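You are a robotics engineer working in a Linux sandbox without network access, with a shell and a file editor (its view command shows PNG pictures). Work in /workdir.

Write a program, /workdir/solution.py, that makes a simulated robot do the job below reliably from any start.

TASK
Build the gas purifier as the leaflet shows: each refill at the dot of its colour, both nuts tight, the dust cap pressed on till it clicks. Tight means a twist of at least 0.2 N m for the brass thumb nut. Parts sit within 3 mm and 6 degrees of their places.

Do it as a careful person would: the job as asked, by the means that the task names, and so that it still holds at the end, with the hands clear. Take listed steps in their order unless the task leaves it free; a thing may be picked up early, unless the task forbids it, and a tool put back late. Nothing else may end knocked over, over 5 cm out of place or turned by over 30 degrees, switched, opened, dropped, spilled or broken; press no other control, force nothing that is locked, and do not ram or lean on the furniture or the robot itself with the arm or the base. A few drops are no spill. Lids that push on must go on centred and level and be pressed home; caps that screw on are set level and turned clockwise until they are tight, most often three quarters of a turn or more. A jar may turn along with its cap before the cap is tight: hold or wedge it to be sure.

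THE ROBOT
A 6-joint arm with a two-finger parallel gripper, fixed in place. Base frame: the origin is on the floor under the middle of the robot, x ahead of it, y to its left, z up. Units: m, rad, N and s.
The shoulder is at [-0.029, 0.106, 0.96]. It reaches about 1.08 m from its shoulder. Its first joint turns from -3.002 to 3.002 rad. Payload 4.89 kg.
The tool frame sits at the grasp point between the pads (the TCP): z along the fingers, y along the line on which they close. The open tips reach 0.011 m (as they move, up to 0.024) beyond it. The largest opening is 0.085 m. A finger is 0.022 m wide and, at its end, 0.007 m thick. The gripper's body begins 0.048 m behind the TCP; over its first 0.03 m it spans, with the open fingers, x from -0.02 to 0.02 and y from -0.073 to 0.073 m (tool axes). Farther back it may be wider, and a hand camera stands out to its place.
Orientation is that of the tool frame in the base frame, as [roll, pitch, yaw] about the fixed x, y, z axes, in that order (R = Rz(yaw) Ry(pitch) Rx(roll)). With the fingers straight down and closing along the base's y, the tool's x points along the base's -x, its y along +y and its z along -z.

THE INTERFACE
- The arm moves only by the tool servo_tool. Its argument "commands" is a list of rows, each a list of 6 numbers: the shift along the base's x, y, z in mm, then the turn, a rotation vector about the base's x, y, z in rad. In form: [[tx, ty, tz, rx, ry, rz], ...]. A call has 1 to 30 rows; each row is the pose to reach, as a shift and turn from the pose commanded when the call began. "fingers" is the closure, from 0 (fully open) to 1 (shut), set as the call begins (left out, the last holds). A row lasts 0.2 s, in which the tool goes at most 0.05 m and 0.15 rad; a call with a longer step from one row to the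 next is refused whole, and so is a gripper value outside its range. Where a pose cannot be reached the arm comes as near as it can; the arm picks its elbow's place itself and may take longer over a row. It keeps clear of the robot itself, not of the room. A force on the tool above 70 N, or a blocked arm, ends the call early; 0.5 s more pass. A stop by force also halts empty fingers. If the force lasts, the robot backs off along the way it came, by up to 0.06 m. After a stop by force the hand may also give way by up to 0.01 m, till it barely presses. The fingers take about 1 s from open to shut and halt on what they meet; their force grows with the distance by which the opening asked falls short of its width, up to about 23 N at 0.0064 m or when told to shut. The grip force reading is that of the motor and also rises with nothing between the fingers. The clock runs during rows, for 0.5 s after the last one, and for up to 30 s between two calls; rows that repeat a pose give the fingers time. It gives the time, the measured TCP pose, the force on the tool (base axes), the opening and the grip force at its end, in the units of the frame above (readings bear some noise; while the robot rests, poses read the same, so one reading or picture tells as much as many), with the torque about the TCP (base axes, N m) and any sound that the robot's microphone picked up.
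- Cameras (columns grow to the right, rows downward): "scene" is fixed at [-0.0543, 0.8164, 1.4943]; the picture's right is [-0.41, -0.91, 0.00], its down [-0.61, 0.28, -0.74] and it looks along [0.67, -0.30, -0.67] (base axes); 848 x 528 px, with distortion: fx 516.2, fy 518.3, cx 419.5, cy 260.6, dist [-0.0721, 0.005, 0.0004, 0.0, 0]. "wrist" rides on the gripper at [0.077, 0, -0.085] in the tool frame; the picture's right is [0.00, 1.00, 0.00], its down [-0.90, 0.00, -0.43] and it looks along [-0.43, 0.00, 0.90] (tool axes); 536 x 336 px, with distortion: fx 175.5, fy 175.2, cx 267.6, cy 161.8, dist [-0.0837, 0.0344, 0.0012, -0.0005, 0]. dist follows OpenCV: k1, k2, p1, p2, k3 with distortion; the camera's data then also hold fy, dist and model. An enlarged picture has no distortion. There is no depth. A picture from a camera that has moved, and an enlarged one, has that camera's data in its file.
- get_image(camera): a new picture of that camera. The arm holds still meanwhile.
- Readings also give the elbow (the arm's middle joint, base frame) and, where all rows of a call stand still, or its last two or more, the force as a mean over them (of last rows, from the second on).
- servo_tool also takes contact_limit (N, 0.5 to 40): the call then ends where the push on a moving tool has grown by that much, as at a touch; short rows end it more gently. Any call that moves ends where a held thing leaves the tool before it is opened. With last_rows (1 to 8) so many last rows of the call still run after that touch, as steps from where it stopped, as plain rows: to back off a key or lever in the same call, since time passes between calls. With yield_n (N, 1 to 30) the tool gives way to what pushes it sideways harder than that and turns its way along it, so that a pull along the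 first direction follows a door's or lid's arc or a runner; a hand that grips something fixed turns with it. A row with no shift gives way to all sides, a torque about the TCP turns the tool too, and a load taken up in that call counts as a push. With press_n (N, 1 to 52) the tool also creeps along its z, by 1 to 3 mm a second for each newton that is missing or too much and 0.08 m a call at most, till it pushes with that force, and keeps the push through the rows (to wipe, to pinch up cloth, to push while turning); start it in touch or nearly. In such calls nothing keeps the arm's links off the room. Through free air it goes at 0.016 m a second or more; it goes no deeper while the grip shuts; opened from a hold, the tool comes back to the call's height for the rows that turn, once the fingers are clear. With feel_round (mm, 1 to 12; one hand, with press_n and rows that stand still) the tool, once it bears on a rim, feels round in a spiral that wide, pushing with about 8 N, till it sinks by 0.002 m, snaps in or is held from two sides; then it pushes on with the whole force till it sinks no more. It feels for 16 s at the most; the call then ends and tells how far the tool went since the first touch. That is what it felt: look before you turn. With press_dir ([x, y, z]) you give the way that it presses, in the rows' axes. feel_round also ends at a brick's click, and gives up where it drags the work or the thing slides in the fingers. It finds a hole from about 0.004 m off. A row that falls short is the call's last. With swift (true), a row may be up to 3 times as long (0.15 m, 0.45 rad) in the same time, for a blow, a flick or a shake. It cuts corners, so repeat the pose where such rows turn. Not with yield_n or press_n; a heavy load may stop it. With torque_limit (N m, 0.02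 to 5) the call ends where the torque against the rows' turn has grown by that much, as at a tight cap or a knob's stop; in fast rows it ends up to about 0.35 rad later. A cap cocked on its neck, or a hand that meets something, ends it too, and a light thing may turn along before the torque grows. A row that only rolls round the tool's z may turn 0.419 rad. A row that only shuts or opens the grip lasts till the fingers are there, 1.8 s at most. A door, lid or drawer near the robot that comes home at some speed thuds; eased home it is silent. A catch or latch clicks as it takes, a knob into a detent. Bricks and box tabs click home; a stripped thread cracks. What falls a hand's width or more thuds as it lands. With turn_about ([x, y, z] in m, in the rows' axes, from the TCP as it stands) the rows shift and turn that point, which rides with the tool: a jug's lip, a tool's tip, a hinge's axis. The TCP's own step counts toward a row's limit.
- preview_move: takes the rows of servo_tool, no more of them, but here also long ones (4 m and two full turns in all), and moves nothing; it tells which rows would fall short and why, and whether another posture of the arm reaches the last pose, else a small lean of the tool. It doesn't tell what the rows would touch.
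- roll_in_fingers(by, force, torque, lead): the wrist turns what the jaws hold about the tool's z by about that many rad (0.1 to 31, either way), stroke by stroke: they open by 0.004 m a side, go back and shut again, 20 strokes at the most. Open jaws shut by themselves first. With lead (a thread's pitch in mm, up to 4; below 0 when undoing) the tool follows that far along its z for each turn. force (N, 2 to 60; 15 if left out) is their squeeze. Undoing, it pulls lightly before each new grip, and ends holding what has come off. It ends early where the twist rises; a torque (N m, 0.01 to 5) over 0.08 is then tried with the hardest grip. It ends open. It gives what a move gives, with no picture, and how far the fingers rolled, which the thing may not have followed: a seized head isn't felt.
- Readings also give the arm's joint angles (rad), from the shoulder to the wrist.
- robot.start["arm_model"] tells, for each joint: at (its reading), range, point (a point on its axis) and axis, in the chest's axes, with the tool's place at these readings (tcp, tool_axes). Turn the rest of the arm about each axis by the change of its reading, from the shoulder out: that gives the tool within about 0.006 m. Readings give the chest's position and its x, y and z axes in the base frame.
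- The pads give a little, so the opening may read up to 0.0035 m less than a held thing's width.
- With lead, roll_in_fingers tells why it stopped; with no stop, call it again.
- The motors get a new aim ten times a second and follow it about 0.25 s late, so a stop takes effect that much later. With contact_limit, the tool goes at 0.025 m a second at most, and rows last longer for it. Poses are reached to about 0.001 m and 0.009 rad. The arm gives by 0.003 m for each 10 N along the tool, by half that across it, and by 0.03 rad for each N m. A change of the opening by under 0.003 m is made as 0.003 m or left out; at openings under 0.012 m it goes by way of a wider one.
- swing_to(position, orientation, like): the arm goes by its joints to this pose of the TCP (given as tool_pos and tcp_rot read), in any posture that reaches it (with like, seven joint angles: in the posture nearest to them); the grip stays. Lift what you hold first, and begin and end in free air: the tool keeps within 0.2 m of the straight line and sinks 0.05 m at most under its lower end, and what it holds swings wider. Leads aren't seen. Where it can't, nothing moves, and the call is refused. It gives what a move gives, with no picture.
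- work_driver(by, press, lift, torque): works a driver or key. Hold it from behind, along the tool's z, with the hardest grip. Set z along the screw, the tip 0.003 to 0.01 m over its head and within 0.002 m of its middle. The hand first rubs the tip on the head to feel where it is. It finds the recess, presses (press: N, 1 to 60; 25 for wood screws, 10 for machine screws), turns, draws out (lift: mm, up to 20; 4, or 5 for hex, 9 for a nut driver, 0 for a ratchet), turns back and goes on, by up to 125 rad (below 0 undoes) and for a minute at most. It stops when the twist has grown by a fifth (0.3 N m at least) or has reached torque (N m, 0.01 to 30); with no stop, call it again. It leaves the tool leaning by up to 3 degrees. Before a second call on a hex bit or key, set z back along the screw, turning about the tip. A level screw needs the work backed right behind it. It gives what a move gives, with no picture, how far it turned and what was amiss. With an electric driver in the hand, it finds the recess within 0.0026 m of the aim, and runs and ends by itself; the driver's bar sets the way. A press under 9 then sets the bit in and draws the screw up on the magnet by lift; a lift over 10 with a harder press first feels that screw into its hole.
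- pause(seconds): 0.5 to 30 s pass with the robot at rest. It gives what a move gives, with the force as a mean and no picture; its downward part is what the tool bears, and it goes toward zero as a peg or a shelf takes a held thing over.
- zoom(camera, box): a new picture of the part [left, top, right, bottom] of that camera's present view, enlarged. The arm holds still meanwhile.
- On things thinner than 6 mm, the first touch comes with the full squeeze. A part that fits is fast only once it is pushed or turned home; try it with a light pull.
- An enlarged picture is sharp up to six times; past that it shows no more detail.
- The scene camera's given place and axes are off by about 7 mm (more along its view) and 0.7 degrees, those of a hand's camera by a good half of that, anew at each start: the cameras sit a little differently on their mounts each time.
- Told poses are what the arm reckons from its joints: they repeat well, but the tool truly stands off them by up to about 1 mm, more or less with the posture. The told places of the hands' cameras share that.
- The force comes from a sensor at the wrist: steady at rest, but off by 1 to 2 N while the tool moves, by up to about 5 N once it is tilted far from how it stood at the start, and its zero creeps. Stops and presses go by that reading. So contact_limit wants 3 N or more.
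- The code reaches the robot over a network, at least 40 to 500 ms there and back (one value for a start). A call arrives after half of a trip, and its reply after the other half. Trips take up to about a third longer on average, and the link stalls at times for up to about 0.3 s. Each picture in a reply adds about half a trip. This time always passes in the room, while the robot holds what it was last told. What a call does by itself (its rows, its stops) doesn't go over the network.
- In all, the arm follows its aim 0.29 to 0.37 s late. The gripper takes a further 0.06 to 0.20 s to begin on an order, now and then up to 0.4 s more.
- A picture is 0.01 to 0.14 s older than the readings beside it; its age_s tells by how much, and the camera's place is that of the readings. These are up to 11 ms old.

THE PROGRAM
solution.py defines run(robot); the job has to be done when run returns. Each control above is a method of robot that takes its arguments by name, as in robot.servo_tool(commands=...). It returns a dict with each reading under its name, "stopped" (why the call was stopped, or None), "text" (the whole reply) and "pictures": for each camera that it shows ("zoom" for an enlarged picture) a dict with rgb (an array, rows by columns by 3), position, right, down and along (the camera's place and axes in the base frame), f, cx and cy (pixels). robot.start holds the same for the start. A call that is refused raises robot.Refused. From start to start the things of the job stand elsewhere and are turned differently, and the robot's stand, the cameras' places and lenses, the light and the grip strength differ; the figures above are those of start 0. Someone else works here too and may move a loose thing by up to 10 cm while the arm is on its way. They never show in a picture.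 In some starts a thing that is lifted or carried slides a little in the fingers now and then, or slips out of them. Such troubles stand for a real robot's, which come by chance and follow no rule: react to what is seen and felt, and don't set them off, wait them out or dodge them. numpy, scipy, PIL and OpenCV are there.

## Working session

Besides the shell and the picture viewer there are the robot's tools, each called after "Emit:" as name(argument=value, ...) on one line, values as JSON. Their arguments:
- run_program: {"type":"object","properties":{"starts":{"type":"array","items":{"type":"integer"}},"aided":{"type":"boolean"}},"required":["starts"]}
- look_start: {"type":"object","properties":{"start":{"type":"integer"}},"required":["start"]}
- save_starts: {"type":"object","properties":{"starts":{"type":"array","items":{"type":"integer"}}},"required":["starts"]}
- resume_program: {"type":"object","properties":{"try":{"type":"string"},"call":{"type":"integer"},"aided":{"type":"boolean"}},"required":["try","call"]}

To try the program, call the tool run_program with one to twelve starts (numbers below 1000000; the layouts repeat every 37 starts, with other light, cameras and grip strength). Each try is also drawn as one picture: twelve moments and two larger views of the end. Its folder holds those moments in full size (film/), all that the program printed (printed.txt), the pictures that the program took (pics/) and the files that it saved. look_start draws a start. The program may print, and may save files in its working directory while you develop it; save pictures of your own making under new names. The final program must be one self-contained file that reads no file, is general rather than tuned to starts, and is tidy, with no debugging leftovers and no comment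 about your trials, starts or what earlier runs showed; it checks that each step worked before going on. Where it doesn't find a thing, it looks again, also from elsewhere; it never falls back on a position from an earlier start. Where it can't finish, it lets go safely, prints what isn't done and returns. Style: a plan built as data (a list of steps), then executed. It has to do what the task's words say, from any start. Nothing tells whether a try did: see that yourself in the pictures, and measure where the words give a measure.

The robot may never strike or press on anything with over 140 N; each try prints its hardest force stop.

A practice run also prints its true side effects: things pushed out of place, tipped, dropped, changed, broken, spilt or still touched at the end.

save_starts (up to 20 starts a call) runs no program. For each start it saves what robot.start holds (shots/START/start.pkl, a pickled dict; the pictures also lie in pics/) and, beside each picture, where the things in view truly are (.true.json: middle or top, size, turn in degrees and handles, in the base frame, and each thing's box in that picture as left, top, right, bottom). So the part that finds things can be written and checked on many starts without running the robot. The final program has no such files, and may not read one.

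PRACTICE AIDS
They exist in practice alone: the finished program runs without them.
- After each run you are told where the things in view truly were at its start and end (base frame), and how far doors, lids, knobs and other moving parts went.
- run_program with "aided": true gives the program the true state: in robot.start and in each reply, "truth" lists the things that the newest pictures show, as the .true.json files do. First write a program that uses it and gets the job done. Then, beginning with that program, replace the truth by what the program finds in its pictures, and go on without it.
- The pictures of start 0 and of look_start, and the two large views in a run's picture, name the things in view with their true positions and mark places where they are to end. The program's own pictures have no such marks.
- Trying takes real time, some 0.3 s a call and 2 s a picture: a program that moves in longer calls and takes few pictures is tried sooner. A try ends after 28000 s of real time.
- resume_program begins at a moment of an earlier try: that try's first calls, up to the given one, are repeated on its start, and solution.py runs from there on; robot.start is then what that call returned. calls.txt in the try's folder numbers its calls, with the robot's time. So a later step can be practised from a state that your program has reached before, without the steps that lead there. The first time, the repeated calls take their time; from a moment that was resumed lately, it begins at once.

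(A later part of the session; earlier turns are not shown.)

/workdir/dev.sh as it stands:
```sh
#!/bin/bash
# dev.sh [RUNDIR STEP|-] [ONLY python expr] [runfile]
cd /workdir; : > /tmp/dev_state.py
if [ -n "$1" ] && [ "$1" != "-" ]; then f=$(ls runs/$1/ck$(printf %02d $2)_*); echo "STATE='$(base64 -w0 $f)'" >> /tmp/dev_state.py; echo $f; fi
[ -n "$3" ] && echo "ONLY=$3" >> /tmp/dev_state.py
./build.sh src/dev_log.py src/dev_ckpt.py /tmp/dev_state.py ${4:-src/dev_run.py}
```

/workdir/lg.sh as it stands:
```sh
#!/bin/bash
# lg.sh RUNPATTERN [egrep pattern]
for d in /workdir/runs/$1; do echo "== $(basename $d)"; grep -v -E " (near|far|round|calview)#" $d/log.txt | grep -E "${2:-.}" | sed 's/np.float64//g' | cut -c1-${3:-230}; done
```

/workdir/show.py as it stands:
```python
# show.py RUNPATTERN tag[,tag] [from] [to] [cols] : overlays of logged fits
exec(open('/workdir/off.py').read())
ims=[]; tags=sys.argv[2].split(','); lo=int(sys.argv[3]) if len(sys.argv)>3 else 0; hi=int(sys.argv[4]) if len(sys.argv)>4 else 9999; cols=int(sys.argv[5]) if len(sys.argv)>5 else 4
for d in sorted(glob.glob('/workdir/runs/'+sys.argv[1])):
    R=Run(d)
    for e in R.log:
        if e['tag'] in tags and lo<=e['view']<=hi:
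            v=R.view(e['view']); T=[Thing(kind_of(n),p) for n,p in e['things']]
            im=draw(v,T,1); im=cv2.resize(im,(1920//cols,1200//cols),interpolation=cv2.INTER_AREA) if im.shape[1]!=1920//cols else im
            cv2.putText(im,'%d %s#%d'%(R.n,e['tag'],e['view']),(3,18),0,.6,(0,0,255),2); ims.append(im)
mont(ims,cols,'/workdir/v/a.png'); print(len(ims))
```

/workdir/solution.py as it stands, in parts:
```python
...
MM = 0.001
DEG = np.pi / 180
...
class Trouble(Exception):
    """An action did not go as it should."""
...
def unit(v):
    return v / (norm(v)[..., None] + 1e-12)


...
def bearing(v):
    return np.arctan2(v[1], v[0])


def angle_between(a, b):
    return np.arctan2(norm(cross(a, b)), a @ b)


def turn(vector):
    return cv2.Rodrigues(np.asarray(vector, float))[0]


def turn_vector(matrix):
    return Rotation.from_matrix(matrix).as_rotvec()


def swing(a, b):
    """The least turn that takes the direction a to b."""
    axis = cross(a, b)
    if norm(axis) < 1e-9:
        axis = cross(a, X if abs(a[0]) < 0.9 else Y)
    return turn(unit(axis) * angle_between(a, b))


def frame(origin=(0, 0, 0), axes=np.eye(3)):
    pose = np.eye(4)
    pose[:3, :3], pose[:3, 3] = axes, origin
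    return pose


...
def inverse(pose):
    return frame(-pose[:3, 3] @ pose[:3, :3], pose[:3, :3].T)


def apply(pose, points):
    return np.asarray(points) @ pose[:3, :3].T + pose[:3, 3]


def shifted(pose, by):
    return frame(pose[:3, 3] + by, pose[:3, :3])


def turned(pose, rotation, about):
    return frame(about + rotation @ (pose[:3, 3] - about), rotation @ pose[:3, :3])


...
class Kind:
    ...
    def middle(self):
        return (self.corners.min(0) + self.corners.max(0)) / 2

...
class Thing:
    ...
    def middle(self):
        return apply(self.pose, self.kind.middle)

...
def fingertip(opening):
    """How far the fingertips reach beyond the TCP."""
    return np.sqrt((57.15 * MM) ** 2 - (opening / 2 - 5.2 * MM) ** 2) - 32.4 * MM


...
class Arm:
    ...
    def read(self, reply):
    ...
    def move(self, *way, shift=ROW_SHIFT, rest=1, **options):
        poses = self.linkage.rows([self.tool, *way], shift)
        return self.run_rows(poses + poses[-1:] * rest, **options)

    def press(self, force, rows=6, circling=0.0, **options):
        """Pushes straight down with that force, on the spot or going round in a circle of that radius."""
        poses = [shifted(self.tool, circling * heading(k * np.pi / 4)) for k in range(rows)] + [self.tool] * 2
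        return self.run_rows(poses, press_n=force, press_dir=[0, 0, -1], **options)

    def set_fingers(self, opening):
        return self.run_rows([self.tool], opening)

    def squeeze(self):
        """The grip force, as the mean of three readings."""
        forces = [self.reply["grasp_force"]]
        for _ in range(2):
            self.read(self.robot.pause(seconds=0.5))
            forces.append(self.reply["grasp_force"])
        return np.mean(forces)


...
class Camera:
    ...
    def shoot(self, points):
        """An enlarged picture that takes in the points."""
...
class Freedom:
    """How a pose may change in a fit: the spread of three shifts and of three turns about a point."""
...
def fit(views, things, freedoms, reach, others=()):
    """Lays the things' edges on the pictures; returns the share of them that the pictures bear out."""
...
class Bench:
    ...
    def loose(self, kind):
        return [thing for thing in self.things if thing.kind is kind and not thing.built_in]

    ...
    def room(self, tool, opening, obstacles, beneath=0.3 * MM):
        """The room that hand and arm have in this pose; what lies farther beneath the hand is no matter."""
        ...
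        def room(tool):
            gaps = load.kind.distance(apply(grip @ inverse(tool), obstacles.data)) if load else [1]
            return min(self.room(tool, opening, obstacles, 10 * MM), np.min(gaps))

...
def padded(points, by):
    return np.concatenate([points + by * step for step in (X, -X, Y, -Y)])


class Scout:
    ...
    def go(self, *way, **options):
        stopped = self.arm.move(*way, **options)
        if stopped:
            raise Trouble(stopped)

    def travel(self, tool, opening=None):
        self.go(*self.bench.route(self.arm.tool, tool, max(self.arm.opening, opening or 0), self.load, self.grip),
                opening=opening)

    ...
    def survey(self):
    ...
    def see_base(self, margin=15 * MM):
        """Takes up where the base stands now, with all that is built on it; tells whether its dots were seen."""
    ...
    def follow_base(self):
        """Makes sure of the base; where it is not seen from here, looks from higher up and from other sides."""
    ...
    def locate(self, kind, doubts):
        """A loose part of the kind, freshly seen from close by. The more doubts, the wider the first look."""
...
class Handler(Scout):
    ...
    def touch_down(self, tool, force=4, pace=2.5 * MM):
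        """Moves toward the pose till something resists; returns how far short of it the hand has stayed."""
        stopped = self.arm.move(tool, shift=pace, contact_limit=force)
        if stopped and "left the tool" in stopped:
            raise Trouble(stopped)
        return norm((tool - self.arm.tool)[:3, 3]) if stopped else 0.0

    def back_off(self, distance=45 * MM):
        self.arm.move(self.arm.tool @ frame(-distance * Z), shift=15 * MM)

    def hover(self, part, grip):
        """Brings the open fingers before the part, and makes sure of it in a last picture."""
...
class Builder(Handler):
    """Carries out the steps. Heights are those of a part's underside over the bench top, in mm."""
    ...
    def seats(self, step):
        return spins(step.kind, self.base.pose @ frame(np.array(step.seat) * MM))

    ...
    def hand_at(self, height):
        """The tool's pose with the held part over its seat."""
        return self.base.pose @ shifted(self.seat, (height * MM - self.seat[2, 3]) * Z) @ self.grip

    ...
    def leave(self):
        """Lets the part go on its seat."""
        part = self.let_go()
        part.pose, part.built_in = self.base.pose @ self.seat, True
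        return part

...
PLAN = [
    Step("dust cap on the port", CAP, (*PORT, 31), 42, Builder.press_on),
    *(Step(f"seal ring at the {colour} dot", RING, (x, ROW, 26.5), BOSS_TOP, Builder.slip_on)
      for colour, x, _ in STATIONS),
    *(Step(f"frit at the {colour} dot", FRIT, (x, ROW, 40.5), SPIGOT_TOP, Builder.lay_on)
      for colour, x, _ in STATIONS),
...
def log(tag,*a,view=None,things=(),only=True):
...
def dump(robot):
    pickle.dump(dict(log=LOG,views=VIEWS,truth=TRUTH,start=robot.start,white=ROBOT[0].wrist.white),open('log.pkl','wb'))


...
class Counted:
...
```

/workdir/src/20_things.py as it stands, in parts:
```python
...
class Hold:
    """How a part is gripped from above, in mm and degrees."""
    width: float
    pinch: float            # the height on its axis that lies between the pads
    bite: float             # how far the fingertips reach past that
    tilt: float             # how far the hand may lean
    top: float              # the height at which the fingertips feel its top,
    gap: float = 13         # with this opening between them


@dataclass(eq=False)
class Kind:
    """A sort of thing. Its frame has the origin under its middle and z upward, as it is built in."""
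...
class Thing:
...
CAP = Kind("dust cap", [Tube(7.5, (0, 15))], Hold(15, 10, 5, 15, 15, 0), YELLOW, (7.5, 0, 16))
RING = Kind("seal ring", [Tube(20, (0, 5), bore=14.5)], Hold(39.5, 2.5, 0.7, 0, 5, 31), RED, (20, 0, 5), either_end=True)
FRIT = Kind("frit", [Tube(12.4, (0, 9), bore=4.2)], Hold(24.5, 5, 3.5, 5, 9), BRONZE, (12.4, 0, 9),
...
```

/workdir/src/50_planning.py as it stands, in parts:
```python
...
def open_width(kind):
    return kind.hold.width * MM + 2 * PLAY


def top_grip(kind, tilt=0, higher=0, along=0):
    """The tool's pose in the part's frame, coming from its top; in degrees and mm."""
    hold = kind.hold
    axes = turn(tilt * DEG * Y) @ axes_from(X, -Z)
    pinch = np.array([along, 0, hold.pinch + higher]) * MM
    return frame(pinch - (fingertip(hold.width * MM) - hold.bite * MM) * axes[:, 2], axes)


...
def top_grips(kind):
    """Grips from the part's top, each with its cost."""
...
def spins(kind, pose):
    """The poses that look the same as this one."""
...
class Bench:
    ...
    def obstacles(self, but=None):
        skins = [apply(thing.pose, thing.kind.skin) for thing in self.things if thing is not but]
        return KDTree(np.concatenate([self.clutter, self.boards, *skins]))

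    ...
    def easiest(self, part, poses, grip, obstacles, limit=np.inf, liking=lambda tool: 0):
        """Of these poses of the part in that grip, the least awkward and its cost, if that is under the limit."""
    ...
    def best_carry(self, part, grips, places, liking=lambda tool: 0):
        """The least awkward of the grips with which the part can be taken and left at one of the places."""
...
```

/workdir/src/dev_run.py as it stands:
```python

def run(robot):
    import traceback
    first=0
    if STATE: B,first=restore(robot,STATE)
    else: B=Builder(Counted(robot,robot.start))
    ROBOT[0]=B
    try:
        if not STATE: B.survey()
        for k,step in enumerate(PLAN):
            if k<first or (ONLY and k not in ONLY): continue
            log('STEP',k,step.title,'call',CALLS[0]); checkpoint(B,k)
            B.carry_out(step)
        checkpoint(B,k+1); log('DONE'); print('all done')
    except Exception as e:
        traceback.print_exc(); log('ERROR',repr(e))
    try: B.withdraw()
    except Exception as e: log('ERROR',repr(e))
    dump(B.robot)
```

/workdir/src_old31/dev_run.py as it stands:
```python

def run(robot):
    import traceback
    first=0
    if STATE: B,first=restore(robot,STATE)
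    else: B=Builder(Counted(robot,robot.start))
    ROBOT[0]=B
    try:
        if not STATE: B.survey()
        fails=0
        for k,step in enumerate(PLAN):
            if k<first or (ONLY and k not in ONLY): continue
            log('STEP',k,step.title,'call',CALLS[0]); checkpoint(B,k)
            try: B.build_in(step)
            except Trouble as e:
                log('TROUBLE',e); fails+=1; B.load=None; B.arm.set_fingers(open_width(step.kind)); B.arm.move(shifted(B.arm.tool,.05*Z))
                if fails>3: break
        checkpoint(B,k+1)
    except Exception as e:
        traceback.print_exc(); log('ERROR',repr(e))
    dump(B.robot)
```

View /workdir/v/a.png

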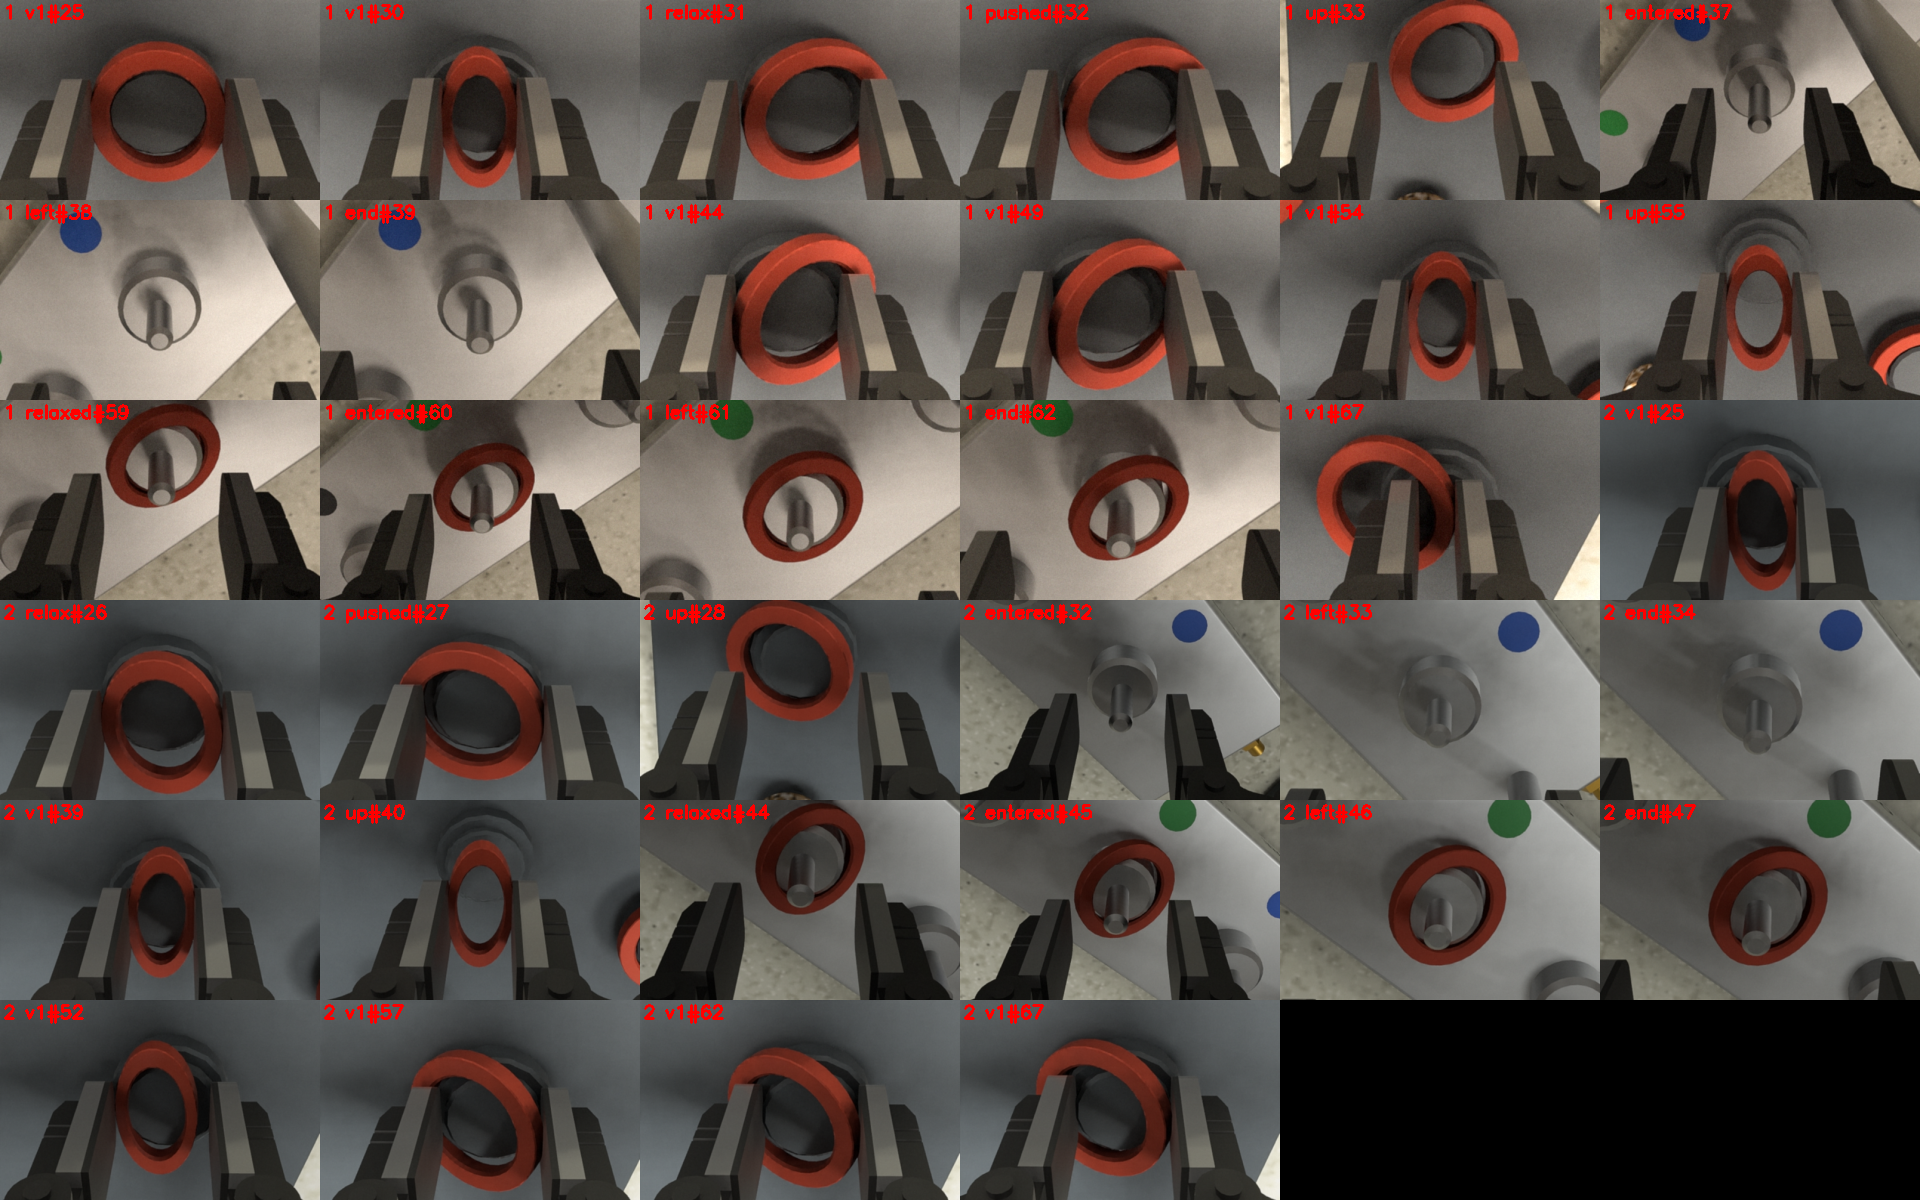

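```bash
cd /workdir
python3 - <<'EOF'
import re
p='src/20_things.py'; s=open(p).read()
s=s.replace("""    gap: float = 13         # with this opening between them
""","""    gap: float = 13         # with this opening between them
    aside: float = 0        # how far from its axis it is pinched
""")
s=s.replace("Hold(39.5, 2.5, 0.7, 0, 5, 31)","Hold(10.5, 4.4, 0.6, 0, 5, 31, 14.7)")
open(p,'w').write(s)
p='src/50_planning.py'; s=open(p).read()
s=s.replace("pinch = np.array([along, 0, hold.pinch + higher]) * MM","pinch = np.array([along, hold.aside, hold.pinch + higher]) * MM")
open(p,'w').write(s)
EOF
cat > src/dev_x.py <<'EOF'

from dataclasses import replace
OUT=Kind("seal ring",RING.solids,Hold(39.5,2.5,0.7,0,5,31),either_end=True)
def snap(B,tag,pts,*a):
    log(tag,B.arm.opening/MM,B.arm.reply['grasp_force'],*a,view=B.wrist.shoot(padded(pts,.012)))
def measure(B,tag):
    A=B.arm; T=Thing(RING,A.tool@inverse(B.first_grip)); t0=T.pose; ax=A.tool[:3,:3]; v=B.wrist.shoot(padded(T.corners,.008))
    pads=apply(A.tool,fingertip(A.opening)*Z)
    sh=fit([v],[T],[Freedom(T,(.001,.001,.001,.05,.03,0),pads,ax,ax)],.0025)
    log(tag,A.opening/MM,A.reply['grasp_force'],sh,(T.middle-Thing(RING,t0).middle)@ax/MM,turn_vector(T.pose[:3,:3]@t0[:3,:3].T)@ax/DEG,view=v,things=[T])
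    B.grip=inverse(T.pose)@A.tool; return sh
def wall(B,step):
    A=B.arm; high=replace(step,seat=(*step.seat[:2],60))
    ring=B.locate(RING,0); c=B.bench.best_carry(ring,top_grips(RING),B.seats(high),B.blindness)
    ring.pose=c.taken; B.seat=inverse(B.base.pose)@c.left; B.hover(ring,c.grip); home=ring.pose.copy()
    for cycle in range(3):
        B.go(home@c.grip@frame(-.005*Z),opening=open_width(RING))
        short=B.touch_down(home@c.grip@frame(.006*Z),3,.0025); low=A.tool; f=A.force
        A.set_fingers(0); snap(B,'shut',ring.corners,6-short/MM,f,A.force)
        B.load=ring; B.grip=B.first_grip=c.grip
        s=A.move(shifted(low,.02*Z),shift=.004); measure(B,'up'); up=A.tool
        if A.opening<.007: log('LOST',s); continue
        if cycle==2: return ring
        side=turned(shifted(up,.03*Z-.04*unit((up[:3,3]-A.linkage.root)*[1,1,0])),turn(.5*Z),up[:3,3])
        s=A.move(side,up,side,up); measure(B,'shaken')
        s=A.move(shifted(low,.0005*Z),shift=.003,contact_limit=3); A.set_fingers(open_width(RING)); B.load=None
    raise Trouble('no pick')
def feel(B,tool):
    A=B.arm; A.move(shifted(tool,.02*Z),opening=.031,rest=3); A.move(shifted(tool,-.006*Z),shift=.004,contact_limit=4); d=(A.tool-tool)[2,3]/MM; log('top',d); return d
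def release(B,step):
    A=B.arm; pts=lambda: apply(A.tool@inverse(B.grip),RING.corners)
    B.travel(shifted(B.hand_at(190),-.04*B.base.pose[:3,1])); B.follow_base(); B.travel(B.hand_at(190))
    B.go(B.hand_at(72),shift=.025); measure(B,'near'); B.see_base(); B.go(B.hand_at(58.5),shift=.003,contact_limit=4); snap(B,'over',pts(),(inverse(B.base.pose@frame(B.seat[:3,3]))@A.tool@inverse(B.grip))[:3,3]/MM)
    B.seat=shifted(B.seat,(.0265-B.seat[2,3])*Z); seat=apply(B.base.pose@B.seat,RING.corners)
    part=B.leave(); snap(B,'left',np.r_[seat,seat+.012*Z])
    T=Thing(OUT,part.pose); g=top_grip(OUT); here=A.tool
    pose,_=B.bench.easiest(T,spins(OUT,T.pose),g,B.bench.obstacles(part),liking=lambda t:angle_between(t[:3,0],here[:3,0]))
    tool=frame(apply(part.pose,.005*Z)+fingertip(.031)*Z,(pose@g)[:3,:3]); B.go(shifted(tool,.06*Z))
    d=feel(B,tool)
    for c in 1,2,3:
        if d>2.5: A.press(8,10,c*MM); d=feel(B,tool)
    A.move(shifted(tool,.04*Z),opening=.06); snap(B,'end',np.r_[seat,seat+.012*Z])
def run(robot):
    import traceback
    B=ROBOT[0]=Builder(Counted(robot,robot.start))
    try:
        B.survey()
        for k in range(3):
            log('RING',k)
            try:
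                wall(B,PLAN[1+k]); release(B,PLAN[1+k])
            except Trouble as e:
                log('TROUBLE',e); B.load=None; B.arm.set_fingers(.02); B.back_off()
    except Exception as e:
        traceback.print_exc(); log('ERROR',repr(e))
    dump(B.robot)
EOF
./dev.sh - - "" src/dev_x.py; python3 -c "import ast;ast.parse(open('solution.py').read())"
```

```text
(no output)
```

Emit:
run_program(starts=[1,2,4,7], aided=true)

```text
start 1: the program ran to its end; ended at 174 s after 129 calls; force stops 0; side effects: none; picture: runs/035_start1/film.png
truly, at the start (base frame, m): purifier base middle [0.61, 0.444, 0.838], turned 62.0 degrees; red seal ring middle [0.29, 0.66, 0.768], turned -46.0 degrees; bronze frit middle [0.34, 0.709, 0.768], turned -46.0 degrees; blue moisture refill middle [0.527, 0.649, 0.794], turned 17.0 degrees; clear sleeve middle [0.781, 0.565, 0.801], turned -138.0 degrees; sleeve head middle [0.771, 0.325, 0.772], turned -45.0 degrees; red seal ring middle [0.342, 0.606, 0.768], turned -46.0 degrees; bronze frit middle [0.393, 0.655, 0.768], turned -46.0 degrees; green oxygen refill middle [0.463, 0.77, 0.794], turned 170.0 degrees; clear sleeve middle [0.964, 0.375, 0.801], turned -93.0 degrees; sleeve head middle [0.824, 0.272, 0.772], turned -45.0 degrees; red seal ring middle [0.395, 0.552, 0.768], turned -46.0 degrees; bronze frit middle [0.445, 0.601, 0.768], turned -46.0 degrees; black hydrocarbon refill middle [0.48, 0.711, 0.794], turned -70.0 degrees; clear sleeve middle [0.919, 0.302, 0.809], turned 71.0 degrees; sleeve head middle [0.877, 0.219, 0.772], turned -45.0 degrees
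truly, at the end (base frame, m): purifier base middle [0.61, 0.444, 0.838], turned 62.0 degrees; red seal ring middle [0.29, 0.66, 0.768], turned -46.0 degrees; bronze frit middle [0.34, 0.709, 0.768], turned -46.0 degrees; blue moisture refill middle [0.527, 0.649, 0.794], turned 17.0 degrees; clear sleeve middle [0.781, 0.565, 0.801], turned -138.0 degrees; sleeve head middle [0.771, 0.325, 0.772], turned -45.0 degrees; red seal ring middle [0.342, 0.606, 0.768], turned -46.0 degrees; bronze frit middle [0.393, 0.655, 0.768], turned -46.0 degrees; green oxygen refill middle [0.463, 0.77, 0.794], turned 170.0 degrees; clear sleeve middle [0.964, 0.375, 0.801], turned -93.0 degrees; red seal ring middle [0.397, 0.55, 0.769], turned -46.0 degrees; bronze frit middle [0.445, 0.601, 0.768], turned -46.0 degrees; black hydrocarbon refill middle [0.48, 0.711, 0.794], turned -70.0 degrees; clear sleeve middle [0.919, 0.302, 0.809], turned 71.0 degrees; sleeve head middle [0.877, 0.219, 0.772], turned -45.0 degrees; teal clamp bar middle [0.739, 0.187, 0.772], turned -45.0 degrees

start 2: the program ran to its end; ended at 170 s after 129 calls; force stops 0; side effects: none; picture: runs/035_start2/film.png
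truly, at the start (base frame, m): purifier base middle [0.656, 0.51, 0.838], turned -65.0 degrees; red seal ring middle [0.331, 0.699, 0.768], turned -45.0 degrees; bronze frit middle [0.38, 0.749, 0.768], turned -45.0 degrees; blue moisture refill middle [0.55, 0.706, 0.794], turned -45.0 degrees; clear sleeve middle [0.98, 0.431, 0.801], turned -121.0 degrees; sleeve head middle [0.802, 0.398, 0.772], turned -118.0 degrees; red seal ring middle [0.384, 0.646, 0.768], turned -45.0 degrees; bronze frit middle [0.433, 0.695, 0.768], turned -45.0 degrees; green oxygen refill middle [0.468, 0.822, 0.794], turned -36.0 degrees; clear sleeve middle [0.806, 0.541, 0.801], turned 76.0 degrees; sleeve head middle [0.859, 0.308, 0.772], turned -45.0 degrees; red seal ring middle [0.437, 0.593, 0.768], turned -45.0 degrees; bronze frit middle [0.486, 0.642, 0.768], turned -45.0 degrees; black hydrocarbon refill middle [0.509, 0.778, 0.794], turned 168.0 degrees; clear sleeve middle [0.936, 0.32, 0.809], turned -101.0 degrees; sleeve head middle [0.912, 0.255, 0.772], turned -45.0 degrees
truly, at the end (base frame, m): purifier base middle [0.656, 0.51, 0.838], turned -65.0 degrees; red seal ring middle [0.331, 0.699, 0.768], turned -45.0 degrees; bronze frit middle [0.38, 0.749, 0.768], turned -45.0 degrees; blue moisture refill middle [0.55, 0.706, 0.794], turned -45.0 degrees; clear sleeve middle [0.98, 0.431, 0.801], turned -121.0 degrees; sleeve head middle [0.802, 0.398, 0.772], turned -118.0 degrees; red seal ring middle [0.384, 0.646, 0.768], turned -45.0 degrees; bronze frit middle [0.433, 0.695, 0.768], turned -45.0 degrees; green oxygen refill middle [0.468, 0.822, 0.794], turned -36.0 degrees; clear sleeve middle [0.806, 0.541, 0.801], turned 76.0 degrees; sleeve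 head middle [0.859, 0.308, 0.772], turned -45.0 degrees; red seal ring middle [0.441, 0.589, 0.768], turned -45.0 degrees; bronze frit middle [0.486, 0.642, 0.768], turned -45.0 degrees; black hydrocarbon refill middle [0.509, 0.778, 0.794], turned 168.0 degrees; clear sleeve middle [0.936, 0.32, 0.809], turned -101.0 degrees; sleeve head middle [0.912, 0.255, 0.772], turned -45.0 degrees

start 4: the program ran to its end; ended at 183 s after 129 calls; force stops 0; side effects: none; picture: runs/035_start4/film.png
truly, at the start (base frame, m): purifier base middle [0.52, 0.537, 0.838], turned 68.0 degrees; red seal ring middle [0.214, 0.728, 0.768], turned -47.0 degrees; bronze frit middle [0.265, 0.776, 0.768], turned -47.0 degrees; blue moisture refill middle [0.472, 0.739, 0.794], turned 176.0 degrees; clear sleeve middle [0.735, 0.592, 0.801], turned 8.0 degrees; sleeve head middle [0.7, 0.396, 0.772], turned -45.0 degrees; red seal ring middle [0.266, 0.673, 0.768], turned -47.0 degrees; bronze frit middle [0.316, 0.722, 0.768], turned -47.0 degrees; green oxygen refill middle [0.29, 0.946, 0.786], turned 86.0 degrees; clear sleeve middle [0.902, 0.39, 0.801], turned 156.0 degrees; sleeve head middle [0.753, 0.343, 0.772], turned -45.0 degrees; red seal ring middle [0.317, 0.619, 0.768], turned -47.0 degrees; bronze frit middle [0.368, 0.667, 0.768], turned -47.0 degrees; black hydrocarbon refill middle [0.426, 0.813, 0.794], turned 161.0 degrees; clear sleeve middle [0.749, 0.481, 0.809], turned 126.0 degrees; sleeve head middle [0.806, 0.29, 0.772], turned -45.0 degrees
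truly, at the end (base frame, m): purifier base middle [0.52, 0.537, 0.838], turned 68.0 degrees; red seal ring middle [0.214, 0.728, 0.768], turned -47.0 degrees; bronze frit middle [0.265, 0.776, 0.768], turned -47.0 degrees; blue moisture refill middle [0.472, 0.739, 0.794], turned 176.0 degrees; clear sleeve middle [0.735, 0.592, 0.801], turned 8.0 degrees; sleeve head middle [0.7, 0.396, 0.772], turned -45.0 degrees; red seal ring middle [0.266, 0.673, 0.768], turned -47.0 degrees; bronze frit middle [0.316, 0.722, 0.768], turned -47.0 degrees; green oxygen refill middle [0.29, 0.946, 0.786], turned 86.0 degrees; clear sleeve middle [0.902, 0.39, 0.801], turned 156.0 degrees; red seal ring middle [0.321, 0.615, 0.768], turned -46.0 degrees; bronze frit middle [0.368, 0.667, 0.768], turned -47.0 degrees; black hydrocarbon refill middle [0.426, 0.813, 0.794], turned 161.0 degrees; clear sleeve middle [0.749, 0.481, 0.809], turned 126.0 degrees; teal clamp bar middle [0.668, 0.258, 0.772], turned -45.0 degrees; filling parts board middle [0.327, 0.732, 0.76], turned -47.0 degrees

start 7: the program ran to its end; ended at 181 s after 129 calls; force stops 0; side effects: none; picture: runs/035_start7/film.png
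truly, at the start (base frame, m): purifier base middle [0.534, 0.521, 0.838], turned -86.0 degrees; red seal ring middle [0.224, 0.73, 0.768], turned -42.0 degrees; bronze frit middle [0.271, 0.782, 0.768], turned -42.0 degrees; blue moisture refill middle [0.435, 0.827, 0.794], turned -4.0 degrees; clear sleeve middle [0.938, 0.247, 0.801], turned -9.0 degrees; sleeve head middle [0.747, 0.412, 0.772], turned -154.0 degrees; red seal ring middle [0.28, 0.68, 0.768], turned -42.0 degrees; bronze frit middle [0.327, 0.732, 0.768], turned -42.0 degrees; green oxygen refill middle [0.371, 0.84, 0.794], turned 47.0 degrees; clear sleeve middle [0.862, 0.463, 0.801], turned 7.0 degrees; sleeve head middle [0.726, 0.356, 0.772], turned 40.0 degrees; red seal ring middle [0.336, 0.63, 0.768], turned -42.0 degrees; bronze frit middle [0.383, 0.682, 0.768], turned -42.0 degrees; black hydrocarbon refill middle [0.387, 0.799, 0.794], turned -42.0 degrees; clear sleeve middle [0.947, 0.375, 0.801], turned 21.0 degrees; sleeve head middle [0.836, 0.32, 0.772], turned 170.0 degrees
truly, at the end (base frame, m): purifier base middle [0.534, 0.521, 0.838], turned -86.0 degrees; red seal ring middle [0.224, 0.73, 0.768], turned -42.0 degrees; bronze frit middle [0.271, 0.782, 0.768], turned -42.0 degrees; blue moisture refill middle [0.435, 0.827, 0.794], turned -4.0 degrees; clear sleeve middle [0.938, 0.247, 0.801], turned -9.0 degrees; sleeve head middle [0.747, 0.412, 0.772], turned -154.0 degrees; red seal ring middle [0.28, 0.68, 0.768], turned -42.0 degrees; bronze frit middle [0.327, 0.732, 0.768], turned -42.0 degrees; green oxygen refill middle [0.371, 0.84, 0.794], turned 47.0 degrees; clear sleeve middle [0.862, 0.463, 0.801], turned 7.0 degrees; sleeve head middle [0.726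, 0.356, 0.772], turned 40.0 degrees; red seal ring middle [0.341, 0.627, 0.769], turned -49.0 degrees; bronze frit middle [0.383, 0.682, 0.768], turned -42.0 degrees; black hydrocarbon refill middle [0.387, 0.799, 0.794], turned -42.0 degrees; clear sleeve middle [0.947, 0.375, 0.801], turned 21.0 degrees; teal clamp bar middle [0.711, 0.155, 0.762], turned -58.0 degrees
```

```bash
cd /workdir; ./lg.sh '035_start[12]' '.' 150 | grep -v found | head -60; timeout 200 python3 show.py '035_start[17]' shut,up 0 45 6
```

```text
== 035_start1
   0.0 sight#0 True
   5.3 first#1 True
  21.9 cal#2 0.98 750.02 [1.75 1.55 0.10] [-4.05 2.63 4.11]
  51.5 RING 0
  81.8 seek#22 seal ring 1.77 ((1.0), 0.77, True) [-0.30 0.28 -0.11] 15.01 0.00
  85.6 hover#24 0.84 1.00 [-0.64 -0.40 -0.28]
  91.0 shut#25 0.00 17.90 0.08 [-0.50 0.20 0.70] [-0.20 0.10 2.00]
  93.1 up#26 0.00 18.00 0.14 [0.13 -0.35 0.18] [0.20 -0.19 -0.00]
  93.1 LOST None
  97.5 shut#27 0.00 17.50 0.20 [0.00 -0.10 0.90] [0.40 -0.60 1.20]
  99.6 up#28 0.00 17.80 0.17 [0.04 0.11 -0.07] [-0.19 0.10 0.00]
  99.6 LOST None
 103.9 shut#29 0.00 17.60 0.20 [-0.20 0.10 0.70] [-0.20 -0.40 1.70]
 106.0 up#30 0.00 17.70 0.16 [0.40 0.06 0.23] [0.11 -0.29 -0.00]
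 106.0 LOST None
 106.0 TROUBLE no pick
 109.2 RING 1
 115.1 seek#32 seal ring 1.52 ((1.0), 0.52, True) [1.36 -0.58 0.52] 15.25 0.00
 117.7 hover#34 0.73 1.00 [-0.31 -0.71 -0.12]
 122.9 shut#35 0.00 18.10 0.46 [-0.20 -0.50 0.90] [-0.10 -0.60 0.30]
 125.3 up#36 0.00 17.90 0.19 [-0.10 -0.34 0.06] [0.22 -0.04 -0.00]
 125.3 LOST None
 130.1 shut#37 0.00 17.50 0.48 [-0.20 0.10 1.50] [-0.50 -0.10 0.70]
 132.2 up#38 0.00 17.60 0.16 [-0.21 -0.17 0.08] [0.52 0.12 -0.00]
 132.2 LOST None
 136.6 shut#39 0.00 17.80 0.41 [-0.20 0.30 0.60] [-0.60 -0.10 -0.20]
 138.7 up#40 0.00 17.20 0.14 [0.11 -0.14 0.27] [0.58 -0.03 0.00]
 138.7 LOST None
 138.7 TROUBLE no pick
 141.9 RING 2
 147.7 seek#42 seal ring 1.44 ((1.0), 0.44, True) [1.51 -0.41 0.56] 15.69 0.00
 150.3 hover#44 0.54 1.00 [-0.38 -0.62 -0.00]
 155.6 shut#45 0.00 17.90 1.10 [-0.40 -0.20 0.40] [-0.50 -0.30 0.20]
 157.9 up#46 0.00 17.60 0.19 [0.11 -0.41 0.21] [0.35 -0.14 -0.00]
 157.9 LOST None
 162.4 shut#47 0.00 17.60 1.34 [-0.70 -0.10 0.20] [-0.60 -0.10 0.00]
 164.5 up#48 0.00 17.50 0.17 [0.14 0.06 0.21] [0.46 -0.05 -0.00]
 164.5 LOST None
 168.9 shut#49 0.00 17.40 0.92 [-0.20 0.10 0.70] [-0.40 0.20 0.50]
 171.1 up#50 0.00 17.50 0.16 [-0.13 0.17 0.04] [0.33 0.04 0.00]
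 171.1 LOST None
 171.1 TROUBLE no pick
== 035_start2
   0.0 sight#0 True
   5.3 first#1 True
  21.8 cal#2 1.00 750.58 [4.93 0.27 -4.18] [-5.25 -1.94 -3.59]
  51.7 RING 0
  77.8 seek#22 seal ring 1.75 ((1.0), 0.75, True) [0.40 -0.37 -0.46] 14.59 0.00
  81.4 hover#24 0.82 1.00 [-0.01 -0.68 -0.11]
  86.9 shut#25 0.00 32.00 0.18 [0.70 0.30 1.30] [1.10 -0.30 0.30]
  89.2 up#26 0.00 32.10 0.08 [-0.14 -0.29 -0.13] [-0.33 -0.00 0.00]
  89.2 LOST None
  93.5 shut#27 0.00 32.70 0.21 [0.50 0.20 1.60] [0.30 -0.30 1.20]
  95.9 up#28 0.00 32.40 0.10 [0.15 0.21 0.18] [0.53 0.05 -0.00]
  95.9 LOST None
 100.3 shut#29 0.00 32.80 0.20 [1.10 -0.30 0.70] [0.80 -0.70 0.30]
 102.4 up#30 0.00 32.60 0.09 [0.35 -0.11 0.30] [0.31 -0.28 0.00]
 102.4 LOST None
 102.4 TROUBLE no pick
26
```

View /workdir/v/a.png

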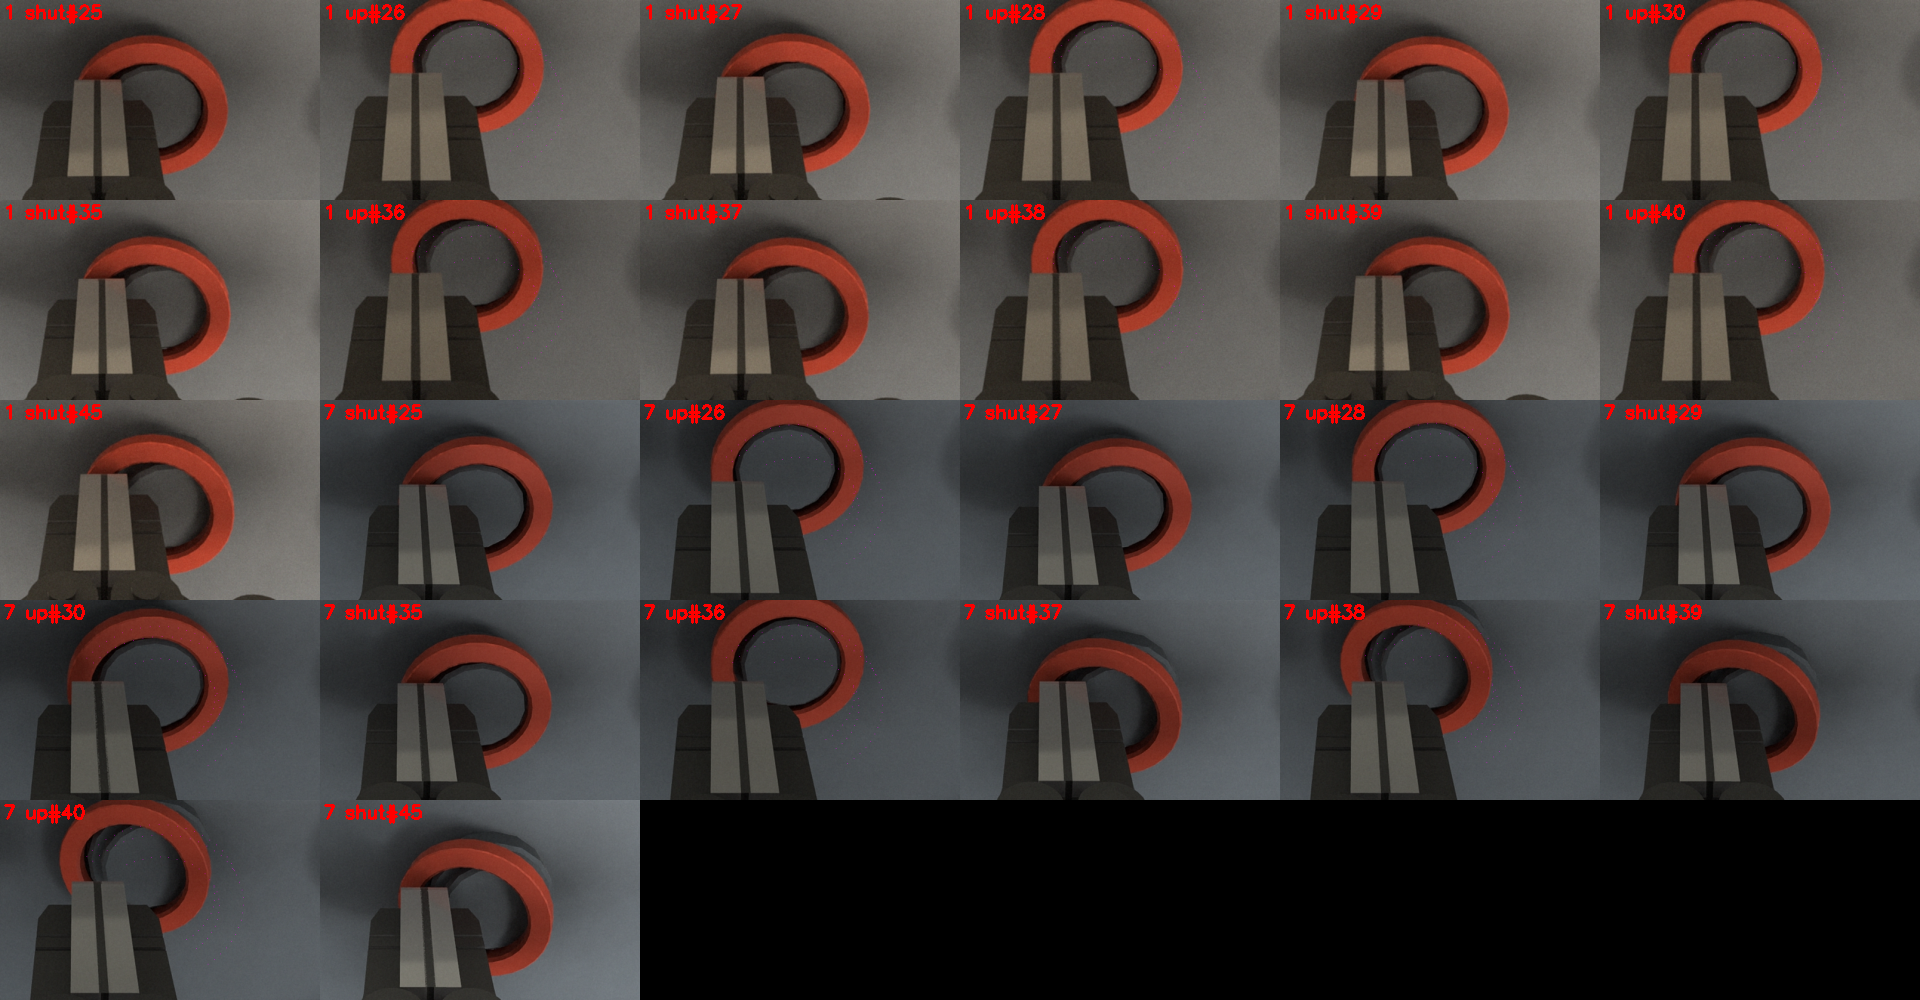

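```bash
cd /workdir
python3 - <<'EOF'
s=open('src/dev_x.py').read()
a=s.index('def wall('); b=s.index('def feel(')
s=s[:a]+'''def cock(B,ring,variant):
    A=B.arm; T=Thing(OUT,ring.pose); g=top_grip(OUT); obst=B.bench.obstacles(ring)
    pose,_=B.bench.easiest(T,spins(OUT,T.pose),g,obst); ring.pose=pose
    B.travel(shifted(pose@g,.03*Z),.05); v=B.wrist.shoot(padded(ring.corners,.01)); sh=fit([v],[ring],[Freedom(ring,(.003,.003,.0005,0,0,0),ring.middle)],.003)
    home=ring.pose.copy(); tool=home@g; x,y=tool[:3,0],tool[:3,1]; c=apply(home,.0025*Z)
    if variant=='F':
        base=turned(shifted(tool,0*Z),turn(0*y),c)
        axes=turn(-30*DEG*y)@tool[:3,:3]; axes=axes if axes[:,2]@x<0 else turn(30*DEG*y)@tool[:3,:3]
        p=c+.0172*x; face=p+.0035*axes[:,0]+.003*axes[:,2]
        t0=frame(face+.011*axes[:,0]-fingertip(0)*axes[:,2],axes)
        log('room',B.bench.room(t0,0,obst)/MM)
        B.go(shifted(t0,.003*x+.03*Z),opening=0); B.go(shifted(t0,.002*x),shift=.008,contact_limit=4)
        s=A.move(shifted(t0,-.001*x),shifted(t0,-.004*x+.004*Z),shifted(t0,-.009*x+.006*Z),shift=.002,contact_limit=8)
        snap(B,'cock',ring.corners,s and s[17:50]); B.go(shifted(A.tool,.03*Z+.005*x))
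    else:
        low=shifted(tool,-.004*Z); B.touch_down(low,5,.006); A.set_fingers(.036); o=A.opening
        if variant=='T':
            r=turn(10*DEG*x); r=r if (r@y)[2]>0 else r.T
            t1=turned(A.tool,r,c-.017*y); way=[shifted(t1,-.001*y),shifted(t1,-.0065*y)]
        else:
            way=[shifted(A.tool,.003*Z-.0005*y),shifted(A.tool,.0045*Z-.0065*y)]
        s=A.move(*way,shift=.003); snap(B,'cock',ring.corners,o/MM,s and s[17:50]); A.set_fingers(.05); B.go(shifted(A.tool,.03*Z))
    return home
def wall(B,step,variant):
    A=B.arm; high=replace(step,seat=(*step.seat[:2],60)); ring=B.locate(RING,0); home=ring.pose.copy()
    for cycle in range(3):
        if abs(ring.pose[2,2])>.995 and ring.middle[2]>B.bench.top+.014: home=cock(B,ring,variant); ring=B.locate(RING,0)
        ax=ring.pose[:3,2]*np.sign(ring.pose[2,2]); tilt=np.arccos(ax[2]); log('state',tilt/DEG,(ring.middle-apply(home,.0025*Z))/MM)
        if tilt<.05 and ring.middle[2]>B.bench.top+.014: continue
        g=top_grip(RING); up=bearing(-ax); mid=ring.middle; true=frame(mid-.0025*ax,swing(Z,ax))
        poses=[frame(mid-.0025*Z,turn((up-np.pi/2+d*DEG)*Z)) for d in ((0,15,-15,30,-30) if tilt>.05 else range(0,360,20))]
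        grips=[g,frame(g[:3,3],g[:3,:3]@turn(np.pi*Z))]; obst=B.bench.obstacles(ring)
        (pose,cost),g=min(((B.bench.easiest(ring,poses,h,obst),h) for h in grips),key=lambda p:p[0][1])
        if pose is None: raise Trouble('no grip')
        tool=shifted(pose@g,.0147*np.tan(tilt)*Z); B.travel(shifted(tool,.025*Z),open_width(RING))
        short=B.touch_down(shifted(tool,-.009*Z),3,.003); low=A.tool
        A.set_fingers(0); snap(B,'shut',ring.corners,(low[2,3]-fingertip(.02)-home[2,3])/MM,A.force)
        B.load=ring; B.grip=B.first_grip=inverse(true)@A.tool
        s=A.move(shifted(low,.02*Z),shift=.004); measure(B,'up'); up=A.tool
        if A.opening<.004:
            log('LOST',s); B.load=None; ring=B.locate(RING,0); continue
        side=turned(shifted(up,.03*Z-.04*unit((up[:3,3]-A.linkage.root)*[1,1,0])),turn(.5*Z),up[:3,3])
        s=A.move(side,up,side,up); measure(B,'shaken'); B.first_grip=B.grip
        if cycle==2:
            seat,_=B.bench.easiest(ring,B.seats(high),B.grip,obst,liking=B.blindness); B.seat=inverse(B.base.pose)@seat; return ring
        now=A.tool@inverse(B.grip); back=frame(home[:3,3],swing(now[:3,2],Z)@now[:3,:3])@B.grip
        B.go(shifted(back,.015*Z)); s=A.move(shifted(back,.002*Z),shift=.003,contact_limit=3); A.set_fingers(open_width(RING)); B.load=None; B.back_off(); ring.pose=home; ring=B.locate(RING,0)
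    raise Trouble('no pick')
'''+s[b:]
s=s.replace("wall(B,PLAN[1+k]); release(B,PLAN[1+k])","wall(B,PLAN[1+k],'TSF'[k]); release(B,PLAN[1+k])").replace("log('TROUBLE',e); B.load=None;","log('TROUBLE',e); B.bench.loose(RING)[0].built_in=True; B.load=None;")
s=s.replace("(.001,.001,.001,.05,.03,0)","(.0015,.0015,.0015,.1,.06,0)")
open('src/dev_x.py','w').write(s)
EOF
./dev.sh - - "" src/dev_x.py; python3 -c "import ast;ast.parse(open('solution.py').read())"
```

```text
(no output)
```

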